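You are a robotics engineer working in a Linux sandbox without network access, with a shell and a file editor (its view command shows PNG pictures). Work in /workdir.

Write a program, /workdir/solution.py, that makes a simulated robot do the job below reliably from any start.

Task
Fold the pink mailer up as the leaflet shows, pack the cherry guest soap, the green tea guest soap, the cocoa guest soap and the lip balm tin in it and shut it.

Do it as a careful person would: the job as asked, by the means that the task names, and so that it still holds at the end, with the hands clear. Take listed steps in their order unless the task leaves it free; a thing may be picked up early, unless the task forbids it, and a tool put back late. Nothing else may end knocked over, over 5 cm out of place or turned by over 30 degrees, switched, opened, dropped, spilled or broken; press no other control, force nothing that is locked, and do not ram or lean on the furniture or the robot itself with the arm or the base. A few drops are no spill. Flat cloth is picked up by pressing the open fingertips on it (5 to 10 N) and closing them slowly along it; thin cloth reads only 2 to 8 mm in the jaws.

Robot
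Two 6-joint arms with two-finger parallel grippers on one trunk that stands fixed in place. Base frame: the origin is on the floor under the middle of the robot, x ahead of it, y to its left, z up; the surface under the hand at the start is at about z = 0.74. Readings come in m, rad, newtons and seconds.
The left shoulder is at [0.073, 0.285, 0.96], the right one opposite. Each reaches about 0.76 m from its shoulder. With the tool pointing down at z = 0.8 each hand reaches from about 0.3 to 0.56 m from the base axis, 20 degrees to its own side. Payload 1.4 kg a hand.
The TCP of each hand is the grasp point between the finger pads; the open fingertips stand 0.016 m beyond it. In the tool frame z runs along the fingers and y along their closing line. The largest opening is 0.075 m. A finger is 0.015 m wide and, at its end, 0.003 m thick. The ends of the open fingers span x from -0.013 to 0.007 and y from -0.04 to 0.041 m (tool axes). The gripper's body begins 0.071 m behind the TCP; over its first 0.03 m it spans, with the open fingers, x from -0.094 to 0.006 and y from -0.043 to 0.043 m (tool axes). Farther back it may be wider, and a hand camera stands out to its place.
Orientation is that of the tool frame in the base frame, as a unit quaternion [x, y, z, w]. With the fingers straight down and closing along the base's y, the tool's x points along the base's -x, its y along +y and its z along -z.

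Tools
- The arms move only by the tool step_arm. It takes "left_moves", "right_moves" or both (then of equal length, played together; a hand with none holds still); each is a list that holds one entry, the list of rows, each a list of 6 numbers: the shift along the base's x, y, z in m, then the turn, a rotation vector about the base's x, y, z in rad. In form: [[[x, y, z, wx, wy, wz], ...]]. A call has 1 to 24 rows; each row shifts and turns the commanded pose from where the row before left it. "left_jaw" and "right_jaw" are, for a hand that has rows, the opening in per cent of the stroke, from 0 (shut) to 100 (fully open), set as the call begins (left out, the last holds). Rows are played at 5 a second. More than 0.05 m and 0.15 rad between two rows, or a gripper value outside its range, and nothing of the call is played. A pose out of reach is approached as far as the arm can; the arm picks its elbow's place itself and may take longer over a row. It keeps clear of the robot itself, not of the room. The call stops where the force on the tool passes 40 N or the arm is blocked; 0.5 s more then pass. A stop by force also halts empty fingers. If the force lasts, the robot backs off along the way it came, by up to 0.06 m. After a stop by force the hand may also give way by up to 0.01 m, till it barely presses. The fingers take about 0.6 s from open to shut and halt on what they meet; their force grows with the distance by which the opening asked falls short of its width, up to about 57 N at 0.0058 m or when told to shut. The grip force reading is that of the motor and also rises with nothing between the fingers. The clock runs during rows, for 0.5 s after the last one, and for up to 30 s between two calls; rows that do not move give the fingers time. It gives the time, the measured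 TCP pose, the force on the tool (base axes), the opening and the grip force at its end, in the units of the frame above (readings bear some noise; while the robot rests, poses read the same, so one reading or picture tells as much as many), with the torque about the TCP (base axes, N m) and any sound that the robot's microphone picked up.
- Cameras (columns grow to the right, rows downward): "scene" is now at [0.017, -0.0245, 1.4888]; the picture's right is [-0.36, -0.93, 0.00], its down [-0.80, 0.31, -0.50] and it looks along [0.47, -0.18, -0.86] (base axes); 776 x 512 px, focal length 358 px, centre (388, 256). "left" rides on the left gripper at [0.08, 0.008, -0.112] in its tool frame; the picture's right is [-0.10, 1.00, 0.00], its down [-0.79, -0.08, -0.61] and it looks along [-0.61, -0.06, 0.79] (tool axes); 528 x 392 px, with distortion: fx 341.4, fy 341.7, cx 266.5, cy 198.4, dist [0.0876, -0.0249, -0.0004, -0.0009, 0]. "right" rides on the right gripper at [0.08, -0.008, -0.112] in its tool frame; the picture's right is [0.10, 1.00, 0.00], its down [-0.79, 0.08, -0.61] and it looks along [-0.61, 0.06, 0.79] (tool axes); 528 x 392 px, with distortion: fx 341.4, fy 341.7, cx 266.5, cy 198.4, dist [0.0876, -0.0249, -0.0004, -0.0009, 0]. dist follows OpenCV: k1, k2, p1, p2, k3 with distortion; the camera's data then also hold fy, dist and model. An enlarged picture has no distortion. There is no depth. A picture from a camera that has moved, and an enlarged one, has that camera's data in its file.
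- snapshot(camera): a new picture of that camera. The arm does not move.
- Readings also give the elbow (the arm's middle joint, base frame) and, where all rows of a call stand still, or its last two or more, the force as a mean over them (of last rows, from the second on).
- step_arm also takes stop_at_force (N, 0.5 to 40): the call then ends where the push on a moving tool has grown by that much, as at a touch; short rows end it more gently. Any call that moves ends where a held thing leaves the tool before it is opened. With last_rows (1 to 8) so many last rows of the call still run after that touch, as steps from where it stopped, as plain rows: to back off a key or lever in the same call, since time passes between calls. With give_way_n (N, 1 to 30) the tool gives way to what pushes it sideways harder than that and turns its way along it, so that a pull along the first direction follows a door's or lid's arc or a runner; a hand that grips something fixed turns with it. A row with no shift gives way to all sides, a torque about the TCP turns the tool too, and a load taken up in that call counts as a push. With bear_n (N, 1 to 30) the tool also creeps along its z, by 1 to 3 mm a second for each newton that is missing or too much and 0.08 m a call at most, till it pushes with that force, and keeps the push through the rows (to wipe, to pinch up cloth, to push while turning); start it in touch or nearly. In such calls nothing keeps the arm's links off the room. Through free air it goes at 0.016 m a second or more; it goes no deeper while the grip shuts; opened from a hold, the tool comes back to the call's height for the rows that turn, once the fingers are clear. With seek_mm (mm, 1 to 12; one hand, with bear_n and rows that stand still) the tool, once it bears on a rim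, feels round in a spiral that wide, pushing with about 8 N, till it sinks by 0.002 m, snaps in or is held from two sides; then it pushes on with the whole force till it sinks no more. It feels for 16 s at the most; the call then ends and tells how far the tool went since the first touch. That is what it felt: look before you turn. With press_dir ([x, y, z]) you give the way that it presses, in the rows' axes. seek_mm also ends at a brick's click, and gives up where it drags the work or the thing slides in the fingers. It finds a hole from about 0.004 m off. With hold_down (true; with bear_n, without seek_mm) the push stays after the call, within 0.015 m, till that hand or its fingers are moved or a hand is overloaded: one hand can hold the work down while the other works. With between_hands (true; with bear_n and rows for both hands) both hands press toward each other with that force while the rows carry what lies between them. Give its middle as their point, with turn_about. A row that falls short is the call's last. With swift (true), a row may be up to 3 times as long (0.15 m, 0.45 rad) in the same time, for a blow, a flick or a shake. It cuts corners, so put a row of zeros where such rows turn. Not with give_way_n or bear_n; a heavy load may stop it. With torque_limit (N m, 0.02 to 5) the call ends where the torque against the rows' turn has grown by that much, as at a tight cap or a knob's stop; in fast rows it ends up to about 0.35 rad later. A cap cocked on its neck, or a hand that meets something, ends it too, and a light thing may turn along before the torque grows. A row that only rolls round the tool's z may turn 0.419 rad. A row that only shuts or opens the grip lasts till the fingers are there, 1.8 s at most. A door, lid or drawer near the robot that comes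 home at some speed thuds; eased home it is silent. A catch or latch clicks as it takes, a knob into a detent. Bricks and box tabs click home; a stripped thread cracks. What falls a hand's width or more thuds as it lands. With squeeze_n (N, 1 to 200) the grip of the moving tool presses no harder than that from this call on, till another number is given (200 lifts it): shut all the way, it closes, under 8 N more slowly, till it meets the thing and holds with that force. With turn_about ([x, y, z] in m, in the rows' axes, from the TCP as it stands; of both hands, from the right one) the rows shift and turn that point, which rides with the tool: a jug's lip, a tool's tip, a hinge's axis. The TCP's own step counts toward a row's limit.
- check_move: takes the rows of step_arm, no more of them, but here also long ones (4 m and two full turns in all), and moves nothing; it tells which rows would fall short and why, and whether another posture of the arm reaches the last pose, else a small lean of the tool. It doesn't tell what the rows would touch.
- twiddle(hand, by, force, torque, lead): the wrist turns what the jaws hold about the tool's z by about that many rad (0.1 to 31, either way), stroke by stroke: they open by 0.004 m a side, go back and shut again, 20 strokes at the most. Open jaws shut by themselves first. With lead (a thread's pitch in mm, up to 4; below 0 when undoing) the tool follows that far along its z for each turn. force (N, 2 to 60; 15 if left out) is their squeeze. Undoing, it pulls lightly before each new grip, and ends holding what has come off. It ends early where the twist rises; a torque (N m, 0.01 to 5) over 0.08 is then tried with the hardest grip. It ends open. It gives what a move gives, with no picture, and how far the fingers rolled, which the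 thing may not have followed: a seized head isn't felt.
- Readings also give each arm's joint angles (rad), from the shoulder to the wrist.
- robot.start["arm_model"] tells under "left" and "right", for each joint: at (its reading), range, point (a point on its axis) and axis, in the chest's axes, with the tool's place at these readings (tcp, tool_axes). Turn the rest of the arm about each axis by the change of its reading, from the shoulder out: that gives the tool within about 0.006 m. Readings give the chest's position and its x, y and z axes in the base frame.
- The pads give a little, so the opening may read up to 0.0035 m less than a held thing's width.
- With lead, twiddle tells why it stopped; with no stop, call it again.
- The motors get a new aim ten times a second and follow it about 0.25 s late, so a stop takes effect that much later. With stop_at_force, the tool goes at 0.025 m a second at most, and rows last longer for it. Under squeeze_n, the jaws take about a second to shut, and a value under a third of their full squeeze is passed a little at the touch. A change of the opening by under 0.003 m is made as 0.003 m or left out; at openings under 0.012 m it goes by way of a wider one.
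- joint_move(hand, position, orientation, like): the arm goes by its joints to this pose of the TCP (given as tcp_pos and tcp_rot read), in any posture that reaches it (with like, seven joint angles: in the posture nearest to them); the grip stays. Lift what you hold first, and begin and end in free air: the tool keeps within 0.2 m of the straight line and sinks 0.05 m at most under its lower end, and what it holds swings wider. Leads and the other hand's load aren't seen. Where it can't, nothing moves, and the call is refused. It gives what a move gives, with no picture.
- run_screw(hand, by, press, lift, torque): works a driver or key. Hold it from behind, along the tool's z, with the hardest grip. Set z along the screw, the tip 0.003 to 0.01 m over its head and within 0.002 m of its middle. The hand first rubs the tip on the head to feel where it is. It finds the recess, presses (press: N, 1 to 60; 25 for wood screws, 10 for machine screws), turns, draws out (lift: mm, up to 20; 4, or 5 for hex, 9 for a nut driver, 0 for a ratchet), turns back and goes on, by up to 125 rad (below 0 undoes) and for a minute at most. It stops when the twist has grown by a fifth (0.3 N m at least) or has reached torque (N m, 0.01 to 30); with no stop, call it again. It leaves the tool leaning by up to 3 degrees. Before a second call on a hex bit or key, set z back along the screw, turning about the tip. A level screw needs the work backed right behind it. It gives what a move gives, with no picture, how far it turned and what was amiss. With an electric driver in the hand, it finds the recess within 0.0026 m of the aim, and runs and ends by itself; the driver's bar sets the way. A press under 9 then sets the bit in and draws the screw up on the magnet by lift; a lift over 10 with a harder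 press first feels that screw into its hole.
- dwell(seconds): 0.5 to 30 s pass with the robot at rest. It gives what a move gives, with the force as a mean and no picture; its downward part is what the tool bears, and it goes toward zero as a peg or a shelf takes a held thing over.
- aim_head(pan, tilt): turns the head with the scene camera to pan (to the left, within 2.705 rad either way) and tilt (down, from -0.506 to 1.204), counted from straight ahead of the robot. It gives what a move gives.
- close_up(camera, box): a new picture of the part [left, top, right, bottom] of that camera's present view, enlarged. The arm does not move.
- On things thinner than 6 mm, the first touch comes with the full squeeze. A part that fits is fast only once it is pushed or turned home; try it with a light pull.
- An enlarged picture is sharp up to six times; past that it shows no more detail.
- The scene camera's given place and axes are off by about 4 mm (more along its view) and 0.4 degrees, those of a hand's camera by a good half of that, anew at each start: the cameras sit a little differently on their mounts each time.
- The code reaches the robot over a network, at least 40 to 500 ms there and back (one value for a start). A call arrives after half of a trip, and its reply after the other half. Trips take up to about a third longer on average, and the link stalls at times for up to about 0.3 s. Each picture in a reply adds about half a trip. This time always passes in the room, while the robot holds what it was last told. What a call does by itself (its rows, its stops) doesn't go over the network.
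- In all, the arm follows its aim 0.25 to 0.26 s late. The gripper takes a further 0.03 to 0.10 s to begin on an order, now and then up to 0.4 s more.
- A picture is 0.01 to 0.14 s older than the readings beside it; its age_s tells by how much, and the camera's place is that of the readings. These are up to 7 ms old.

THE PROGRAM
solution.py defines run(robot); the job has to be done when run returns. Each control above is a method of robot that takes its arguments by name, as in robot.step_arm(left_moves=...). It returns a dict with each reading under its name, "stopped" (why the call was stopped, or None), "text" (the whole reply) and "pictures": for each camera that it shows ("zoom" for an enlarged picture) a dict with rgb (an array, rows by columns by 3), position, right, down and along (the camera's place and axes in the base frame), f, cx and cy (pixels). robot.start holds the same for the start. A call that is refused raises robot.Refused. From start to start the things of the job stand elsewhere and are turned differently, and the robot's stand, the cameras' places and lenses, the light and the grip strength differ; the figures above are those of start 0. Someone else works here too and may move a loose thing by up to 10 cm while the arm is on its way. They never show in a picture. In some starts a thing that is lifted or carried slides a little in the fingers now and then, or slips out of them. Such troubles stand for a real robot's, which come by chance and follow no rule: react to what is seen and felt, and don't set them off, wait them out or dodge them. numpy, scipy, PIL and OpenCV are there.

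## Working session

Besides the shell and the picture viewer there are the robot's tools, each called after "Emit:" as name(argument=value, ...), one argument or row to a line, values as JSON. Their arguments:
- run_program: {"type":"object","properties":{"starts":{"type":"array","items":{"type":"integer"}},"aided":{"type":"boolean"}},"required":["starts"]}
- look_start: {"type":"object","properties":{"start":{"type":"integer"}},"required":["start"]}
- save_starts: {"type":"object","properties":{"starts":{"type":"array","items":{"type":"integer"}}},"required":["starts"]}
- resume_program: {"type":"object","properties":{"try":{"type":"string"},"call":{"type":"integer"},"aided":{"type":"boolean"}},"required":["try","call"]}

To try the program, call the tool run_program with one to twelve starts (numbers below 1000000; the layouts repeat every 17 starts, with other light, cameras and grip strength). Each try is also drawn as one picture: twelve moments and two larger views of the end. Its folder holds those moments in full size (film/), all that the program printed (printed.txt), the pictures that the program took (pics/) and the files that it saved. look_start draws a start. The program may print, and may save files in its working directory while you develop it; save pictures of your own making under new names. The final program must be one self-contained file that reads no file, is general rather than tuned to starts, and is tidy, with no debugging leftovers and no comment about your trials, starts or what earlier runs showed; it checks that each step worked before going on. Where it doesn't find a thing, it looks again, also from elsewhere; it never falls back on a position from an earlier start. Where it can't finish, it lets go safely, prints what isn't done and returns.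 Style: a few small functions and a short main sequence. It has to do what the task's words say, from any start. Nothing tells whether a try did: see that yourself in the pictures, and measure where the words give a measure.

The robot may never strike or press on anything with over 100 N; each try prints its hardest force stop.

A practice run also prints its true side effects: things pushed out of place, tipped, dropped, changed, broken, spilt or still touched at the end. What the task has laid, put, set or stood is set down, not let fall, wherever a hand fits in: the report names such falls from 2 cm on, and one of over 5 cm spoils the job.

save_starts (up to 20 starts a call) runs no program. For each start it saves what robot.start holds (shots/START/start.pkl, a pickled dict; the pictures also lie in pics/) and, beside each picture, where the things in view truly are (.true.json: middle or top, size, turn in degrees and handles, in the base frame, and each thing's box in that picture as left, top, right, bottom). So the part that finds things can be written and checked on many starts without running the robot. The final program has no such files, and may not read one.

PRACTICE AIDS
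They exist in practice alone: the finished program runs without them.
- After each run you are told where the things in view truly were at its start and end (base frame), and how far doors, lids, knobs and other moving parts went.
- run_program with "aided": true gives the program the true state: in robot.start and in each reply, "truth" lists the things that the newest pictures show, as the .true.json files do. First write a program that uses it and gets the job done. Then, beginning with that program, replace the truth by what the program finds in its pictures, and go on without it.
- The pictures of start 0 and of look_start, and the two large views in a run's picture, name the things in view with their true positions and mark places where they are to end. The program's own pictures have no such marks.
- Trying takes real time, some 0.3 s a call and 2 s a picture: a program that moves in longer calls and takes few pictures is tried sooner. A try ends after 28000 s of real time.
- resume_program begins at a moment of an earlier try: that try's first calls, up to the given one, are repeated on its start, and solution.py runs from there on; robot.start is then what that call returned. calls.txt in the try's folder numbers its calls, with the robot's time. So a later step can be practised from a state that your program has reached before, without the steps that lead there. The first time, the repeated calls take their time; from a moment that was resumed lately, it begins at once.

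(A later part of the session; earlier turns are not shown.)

```bash
cd /workdir && cat src/d_eye.py src/e_rig.py src/f_sight.py
```

```text
class Shape:
    """A thing made of flat convex parts: their planes, which of these show its colour, and points along their edges."""

    def __init__(self, outlines, height, creases=None):
        self.planes, self.coloured, rows = [], [], []
        for k, outline in enumerate(outlines):
            planes = prism(outline, 0, height, 0.2)
            folds = [(abs(planes @ [*at, 0, 1]) < 2) & (abs(planes[:, :3] @ axis) < 0.01)
                     for at, axis in creases[k]] if creases else [True]
            self.planes.append(planes)
            self.coloured.append(np.any(folds, 0) | (planes[:, 2] != 0))
            corners = hull(outline, 0.2)
            for a, b in zip(corners, np.roll(corners, -1, 0)):
                count = int(norm(b - a) / (7 if creases else 3)) + 1
                rows += [(k, *a + (b - a) * (i + 0.5) / count, z, *unit(b - a), 0) for i in range(count) for z in (0, height)]
        rows = np.array(rows)
        self.owner, self.points, self.tangents = rows[:, 0].astype(int), rows[:, 1:4], rows[:, 4:]

    def edges(self, parts):
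        R = parts[self.owner, :3, :3]
        return np.einsum("nij,nj->ni", R, self.points) + parts[self.owner, :3, 3], np.einsum("nij,nj->ni", R, self.tangents)

    def cast(self, parts, rays):
        """For rays from the origin: how many times their length they go to meet the thing, and whether it shows its colour."""
        depth, coloured = np.full(len(rays), np.inf), np.zeros(len(rays), bool)
        for planes, faces, T in zip(self.planes, self.coloured, parts):
            planes = np.float32(planes @ inv(T))
            slope = planes[:, :3] @ np.float32(rays.T) + 1e-9
            t = -planes[:, 3:] / slope
            entry = np.where(slope < 0, t, 0)
            near = entry.max(0)
            hit = (near < np.where(slope > 0, t, np.inf).min(0)) & (near < depth)
            depth[hit], coloured[hit] = near[hit], faces[entry[:, hit].argmax(0)]
        return depth, coloured


MAILER = Shape([panel[3] for panel in PANELS.values()], CARD,
               [[(at, axis) for other, (parent, at, axis, _) in PANELS.items() if parent and name in (other, parent)]
                for name in PANELS])


def panels(M, angles):
    return np.array(list(frames(M, angles).values()))


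def ramp(x, low, high):
    return np.clip((x - low) / (high - low), 0, 1)


def camera_pose(picture):
    u, _, vt = np.linalg.svd(np.array([picture["right"], picture["down"], picture["along"]], float).T)
    return pose(np.array(picture["position"]) * 1000, u @ vt)


class View:
    """A picture without distortion, its camera's place C, its colours, and where the robot is not in the way."""

    def __init__(self, picture, C, balls):
        self.C, self.f, self.centre = C, picture["f"], np.array([picture["cx"], picture["cy"]])
        logs = np.log(cv2.GaussianBlur(np.float32(picture["rgb"]), (0, 0), 0.8) + 10)
        red, blue = logs[..., 0] - logs[..., 1], logs[..., 2] - logs[..., 1]
        wood = (red > 0.08) & (red < 0.45) & (blue < -0.2) & (red + blue > -0.3)
        usual = np.median(np.r_[np.c_[red[wood], blue[wood], logs[..., 1][wood]][::17], [(0.21, -0.35, 5)]], 0)
        self.red, self.blue, self.light = red - float(usual[0] - 0.21), blue - float(usual[1] + 0.35), logs[..., 1] - float(usual[2])
        self.pink = ramp(self.red + self.blue, -0.05, 0.29) * ramp(self.red - self.blue, -0.05, 0.05)
        self.wood = np.float32((abs(self.red - 0.23) < 0.12) & (self.blue < -0.23) & (abs(self.red + self.blue + 0.14) < 0.13))
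        dark = np.uint8((self.light < -0.45) & (self.red < 0.16) & (self.red + self.blue < 0.15))
        size = int(4 * self.f * C[2, 2] / (TABLE - C[2, 3])) + 3
        hidden = cv2.morphologyEx(dark, cv2.MORPH_OPEN, np.ones((size, size)))
        for centre, radius in zip(apply(inv(C), balls[:, :3]), balls[:, 3]):
            if centre[2] > radius + 0.5 * norm(centre[:2]):
                cv2.circle(hidden, np.int32(self.pixels(centre)), int(self.f * radius * norm(centre) / centre[2] ** 2), 1, -1)
        self.clear = np.float32(1 - cv2.dilate(hidden, np.ones((7, 7))))

    def pixels(self, points):
        return points[..., :2] / np.maximum(points[..., 2:], 1) * self.f + self.centre

    def sample(self, image, points):
        """The image's values where these points (rows by columns, in the camera's frame) show; zero outside."""
        return cv2.remap(image, np.float32(self.pixels(points) - 0.5), None, cv2.INTER_LINEAR)

    def match(self, shape, image, parts, reach):
        """Looks for the edges of the thing's colour near where they should be, with the parts given in the camera's frame.
        Returns the edge points found, the planes of sight through their finds, and how many should have been seen."""
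        points, along = shape.edges(parts)
        seen = np.flatnonzero(self.sample(self.clear, points[None])[0] > 0.99)
        across = unit(np.cross(points[seen], along[seen]))
        (near, left), (far, right) = (shape.cast(parts, points[seen] + s * across) for s in (-0.4, 0.4))
        keep = (left != right) & (np.minimum(near, far) > 1 - 5 / norm(points[seen]))
        seen, across = seen[keep], (across * np.where(left, 1, -1)[:, None])[keep]
        if len(seen) < 10:
            return seen[:0], across[:0], 0
        s = np.arange(-30, 31) * max(reach / 20, 0.5 * np.median(points[seen, 2]) / self.f, 0.3)
        line = points[seen, None] + across[:, None] * s[:, None]
        values, clear, s = self.sample(image, line), self.sample(self.clear, line) > 0.99, s[3:-3]
        fall = (values[:, :-6] - values[:, 6:]) * (clear[:, :-6] & clear[:, 6:])
        best = np.argmax(fall * np.exp(-0.5 * (s / reach) ** 2), 1)
        peak = fall[np.arange(len(best)), best]
        weight = np.maximum(fall - 0.5 * peak[:, None], 1e-9) * (abs(np.arange(len(s)) - best[:, None]) < 6)
        offset = weight @ s / weight.sum(1)
        good = (peak > 0.4) & (abs(offset) < 2 * reach)
        sight = unit(np.cross(points[seen] + across * offset[:, None], along[seen]))
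        return seen[good], sight[good], len(seen)


def fit(shape, views, images, place, spread, reaches):
    """The numbers x for which the thing's parts, at place(x), lie on the edges in the pictures; x is expected within spread.
    Also returns the covariance of x, how many edge points fit, and their share of those that should be seen."""
    x, spread = np.zeros(len(spread)), np.array(spread, float)
    for reach in reaches:
        found = [view.match(shape, image, inv(view.C) @ place(x), reach) for view, image in zip(views, images)]

        def misfit(x):
            points = shape.edges(place(x))[0]
            return np.concatenate([(apply(inv(view.C), points[k]) * sight).sum(1) for view, (k, sight, _) in zip(views, found)])

        r, step = misfit(x), 0 * x
        J = np.array([(misfit(x + d) - r) / d.sum() for d in np.diag(spread / 1000)]).T
        for softness in (2, 1, 0.5, 0.35, 0.3):
            weighted = J.T / (1 + ((r + J @ step) / (reach * softness)) ** 2) / reach ** 2
            covariance = np.linalg.inv(weighted @ J + np.diag(spread ** -2))
            step = -covariance @ (weighted @ r + x / spread ** 2)
        x += step
    count = (abs(r + J @ step) < 1.5).sum()
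    return x, covariance, count, count / max(sum(f[2] for f in found), 1)


def seek(score, M, reach, turn, step, turn_step):
    """The place along the table near M with the best score, by grids that grow finer."""
    for _ in range(3):
        shifts = np.arange(-(reach // step), reach // step + 1) * step
        places = M @ slide(*grid(shifts, shifts, np.arange(-(turn // turn_step), turn // turn_step + 1) * turn_step).T)
        scores = np.concatenate([score(np.float32(places[i:i + 2000])) for i in range(0, len(places), 2000)])
        M, reach, turn, step, turn_step = places[scores.argmax()], step, min(turn, turn_step), step / 2.5, turn_step / 2.5
    return M, scores.max()


def seek_mailer(views, M, angles, reach, turn):
    """The place near M where the mailer covers what is pink and leaves the wood around it bare."""
    marks = []
    for view in views:
        rays = apply(inv(view.C) @ M, grid(np.arange(-190, 380, 22), np.arange(-286, 287, 22), [0]))
        depth = MAILER.cast(inv(view.C) @ panels(M, angles), rays)[0]
        marks.append((apply(inv(M) @ view.C, rays * np.minimum(depth, 1)[:, None]), np.where(depth < 2, 1, -1),
                      (np.float32(view.pink > 0.7) * (view.red < 0.5) - view.wood) * view.clear))
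    return seek(lambda places: sum(view.sample(image, apply(inv(view.C) @ places, points)) @ signs
                                   for view, (points, signs, image) in zip(views, marks)), M, reach, turn, 25, 10)


class Trouble(Exception):
    pass


def tool(yaw, lean=0, toward=0):
    """Fingers down, turned by yaw, then leaned to point toward that azimuth (degrees)."""
    return rot(rot(Z, toward) @ -Y, lean) @ rot(Z, yaw) @ DOWN


ANY_WAY = np.array([tool(yaw, lean, toward) for lean in range(0, 91, 10) for toward in range(0, 360 if lean else 1, 20)
                    for yaw in range(0, 360, 15)])
MARGINS = np.array([6, 10, 8, 6, 12])


class Rig:
    """The robot with what is known of its surroundings, and the ways to move among them."""

    def __init__(self, robot):
        self.robot, self.reply = robot, robot.start
        self.arms = {hand: Arm(hand, robot.start) for hand in SIDE}
        self.M, self.angles, self.clutter = None, {}, {}
        self.random = np.random.default_rng(0)

    def solids(self, angles={}, skip=()):
        parts = frames(angles.get("floor", self.M), {**self.angles, **angles}) if self.M is not None else {}
        return [PRISMS[name] @ inv(T) for name, T in parts.items() if name not in skip] + \
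               [planes for name, planes in self.clutter.items() if name not in skip]

    def room(self, hand, q, opening, angles={}, skip=(), other=True, touching=True):
        """For joint angles: the slack to the joints' ends (degrees) and the gaps to shelf, table, things and other arm."""
        arm, mate = self.arms[hand], self.arms[OTHER[hand]]
        read, true = spheres(hand, q, opening), arm.balls(q, opening)
        use = ~AT_TIP if touching else RADII > 0
        gaps = [np.degrees(np.minimum(q - LOW, HIGH - q).min(-1)), np.minimum(shelf_gap(read), shelf_gap(true) + 5),
                (true[..., 2] - RADII)[..., use].min(-1) - TABLE, np.full(q.shape[:-1], 99.0), np.full(q.shape[:-1], 99.0)]
        if solids := self.solids(angles, skip):
            gaps[3] = solid_gap(true[..., use, :], RADII[use], solids)
        if other:
            gaps[4] = np.minimum(arm_gap(read, spheres(mate.hand, mate.aim, mate.opening)),
                                 arm_gap(true, mate.balls(mate.q, mate.opening)) + 5)
        return np.stack(gaps, -1)

    def play(self, paths, step=30.0, turn=0.12, rest=0, **options):
        """Leads each given hand through its list of joint angles; returns whether all went as told."""
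        rows = {}
        for hand, path in paths.items():
            arm, poses = self.arms[hand], []
            for a, b in zip([arm.aim] + list(path), path):
                fine = chain(hand, np.linspace(a, b, 9))[6] @ TCP
                d = np.array([gap(A, B) for A, B in zip(fine, fine[1:])])
                count = int(8 * max(norm(d[:, :3]).max() / step, norm(d[:, 3:]).max() / turn)) + 1
                poses += list(chain(hand, np.linspace(a, b, count + 1)[1:])[6] @ TCP)
            poses = [chain(hand, arm.aim)[6] @ TCP] + poses
            rows[hand] = [(gap(A, B) * [0.001, 0.001, 0.001, 1, 1, 1]).tolist() for A, B in zip(poses, poses[1:])]
            arm.aim = path[-1]
        count = max(map(len, rows.values())) + rest
        for i in range(0, count, 24):
            moves = {hand + "_moves": [(r + [[0.0] * 6] * count)[i:min(i + 24, count)]] for hand, r in rows.items()}
            self.reply = self.robot.step_arm(**moves, **options)
            for arm in self.arms.values():
                arm.read(self.reply)
            if self.reply["stopped"] or any("out of reach" in key for key in self.reply):
                for arm in self.arms.values():
                    arm.aim = arm.q
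                return False
        return True

    def go(self, hand, *path, jaw=None, **options):
        if jaw is not None:
            options[hand + "_jaw"] = float(np.clip(jaw / 0.75, 0, 100))
        return self.play({hand: path or [self.arms[hand].aim]}, **options)

    def route(self, hand, goal, opening, skip=()):
        """A clear way through joint space, by growing a tree from either end and then cutting corners."""
        start = self.arms[hand].aim
        ends = self.room(hand, np.array([start, goal]), opening, skip=skip, touching=False)
        weights = np.array([4, 4, 3, 2, 2, 1])

        def clear(a, b):
            q = np.linspace(a, b, int(norm((b - a) * weights) / 0.1) + 2)
            need = MARGINS * [1, 1.5, 3, 3, 2]
            for end, at in zip(ends, (start, goal)):
                need = np.minimum(need, end - 1 + 12 * norm((q - at) * weights)[:, None])
            return (self.room(hand, q, opening, skip=skip, touching=False) >= need).all()

        trees, way = [[[start]], [[goal]]], [start, goal] if clear(start, goal) else None
        for k in range(600):
            if way:
                break
            mine, theirs = trees[k % 2], trees[1 - k % 2]
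            to = np.clip(start + self.random.random() * (goal - start) + self.random.normal(0, 0.2 + k / 600, 6), LOW, HIGH)
            branch = min(mine, key=lambda b: norm((b[-1] - to) * weights))
            to = branch[-1] + (to - branch[-1]) * min(1, self.random.uniform(0.3, 1.5) / norm((to - branch[-1]) * weights))
            if clear(branch[-1], to):
                mine.append(branch + [to])
                near = min(theirs, key=lambda b: norm((b[-1] - to) * weights))
                if clear(to, near[-1]):
                    way = (mine[-1] + near[::-1])[::1 - 2 * (k % 2)]
        if not way:
            return None
        short = [0]
        while short[-1] < len(way) - 1:
            i = short[-1]
            short.append(next(j for j in range(len(way) - 1, i, -1) if j == i + 1 or clear(way[i], way[j])))
        return [way[i] for i in short[1:]]

    def travel(self, hand, goal, jaw=None, skip=()):
        opening = self.arms[hand].opening
        way = self.route(hand, goal, opening if jaw is None else max(jaw, opening), skip)
        if way is None or not self.go(hand, *way, jaw=jaw):
            raise Trouble(f"the {hand} hand finds no clear way")


# Spread of an arm's errors: six joint offsets, the camera's mount, the shift and the tilt of the arm's foot.
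ERRORS = np.array([0.02, 0.01, 0.015, 0.045, 0.045, 0.045, 2.5, 2.5, 2.5, 0.004, 0.004, 0.004, 9, 9, 6, 0.008, 0.008])


def look(rig, camera, margin=50):
    """A new view: all that a hand's camera sees, or the part of the scene camera's picture around the mailer."""
    first = rig.robot.start["pictures"][camera]
    size = np.array(first["rgb"].shape[1::-1])
    low, high = np.zeros(2), size
    if camera == "scene" and margin:
        points = apply(inv(rig.scene), MAILER.edges(panels(rig.M, rig.angles))[0])
        pixels, rim = points[:, :2] / points[:, 2:] * first["f"] + [first["cx"], first["cy"]], margin * first["f"] / points[:, 2].mean()
        low, high = np.clip(pixels.min(0) - rim, 0, size - 80), np.clip(pixels.max(0) + rim, 80, size)
    picture, C = rig.robot.close_up(camera=camera, box=[int(k) for k in (*low, *high)])["pictures"]["zoom"], rig.scene
    if camera != "scene":
        arm = rig.arms[camera]
        arm.q = joints(camera, camera_pose(picture) @ inv(arm.mount))
        C = arm.camera()
    return View(picture, C, np.concatenate([arm.body() for arm in rig.arms.values()]))


def place_camera(view, M, spread):
    """Where a camera truly is, from its view of the flat mailer at M; with the covariance, or None if the view is poor."""
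    near = seek_mailer([view], M, {}, 50, 10)[0]
    x, covariance, count, share = fit(MAILER, [view], [view.pink], lambda x: panels(view.C @ inv(view.C @ nudge(x)) @ near, {}),
                                      spread, (24, 16, 10, 6, 3, 2, 2))
    if count > 70 and share > 0.55:
        return inv(near) @ view.C @ nudge(x), covariance


def viewpoints(rig, hand, count):
    """Joint angles, as unlike each other as can be, from which the hand's camera sees the flat mailer."""
    arm, axes = rig.arms[hand], ANY_WAY @ rig.arms[hand].mount[:3, 2]
    ways, axes = ANY_WAY[axes[:, 2] < -0.65], axes[axes[:, 2] < -0.65]
    targets = apply(rig.M, [(0, 0, 0), (80, 0, 0), (20, 70 * SIDE[hand], 0)])
    q = arm.solve(pose(targets[:, None] - 350 * axes - ways @ arm.mount[:3, 3], ways)).reshape(-1, 6)
    q = q[((q > LOW + 0.25) & (q < HIGH - 0.25)).all(1)]
    q = q[(rig.room(hand, q, 75, touching=False) > [0, 45, 90, 80, 60]).all(1) & (arm.balls(q, 75)[..., 0].max(1) < 560)]
    chosen = [arm.q]
    for _ in range(count):
        chosen.append(q[norm((q[:, None] - chosen) * [1, 1, 1, 1, 1.3, 0.7]).min(1).argmax()])
    order = [chosen.pop(0)]
    while chosen:
        order.append(chosen.pop(abs(np.array(chosen) - order[-1]).max(1).argmin()))
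    return order[1:]


def fit_errors(rig, sights):
    """Sets the arms' errors and the mailer's place so that they explain where the hands' cameras were found."""
    def misfit(x):
        M, errors, out = rig.M @ slide(*x[34:]), dict(zip(SIDE, x[:34].reshape(2, 17) * ERRORS)), [x[:34], x[34:] / 50]
        for hand, q, found, covariance in sights:
            weight = np.linalg.cholesky(np.linalg.inv(covariance + np.diag([0.7] * 3 + [0.0012] * 3) ** 2)).T
            out.append(weight @ gap(np.eye(4), inv(M @ found) @ rig.arms[hand].camera(q, errors[hand])))
        return np.concatenate(out)

    x = np.r_[np.concatenate([arm.errors / ERRORS for arm in rig.arms.values()]), 0, 0, 0]
    result = least_squares(misfit, x, loss="soft_l1", f_scale=3, max_nfev=12, ftol=1e-3)
    rig.M = rig.M @ slide(*result.x[34:])
    for arm, errors in zip(rig.arms.values(), result.x[:34].reshape(2, 17)):
        arm.errors = errors * ERRORS
    return np.sqrt(np.mean(result.fun[37:] ** 2))
```

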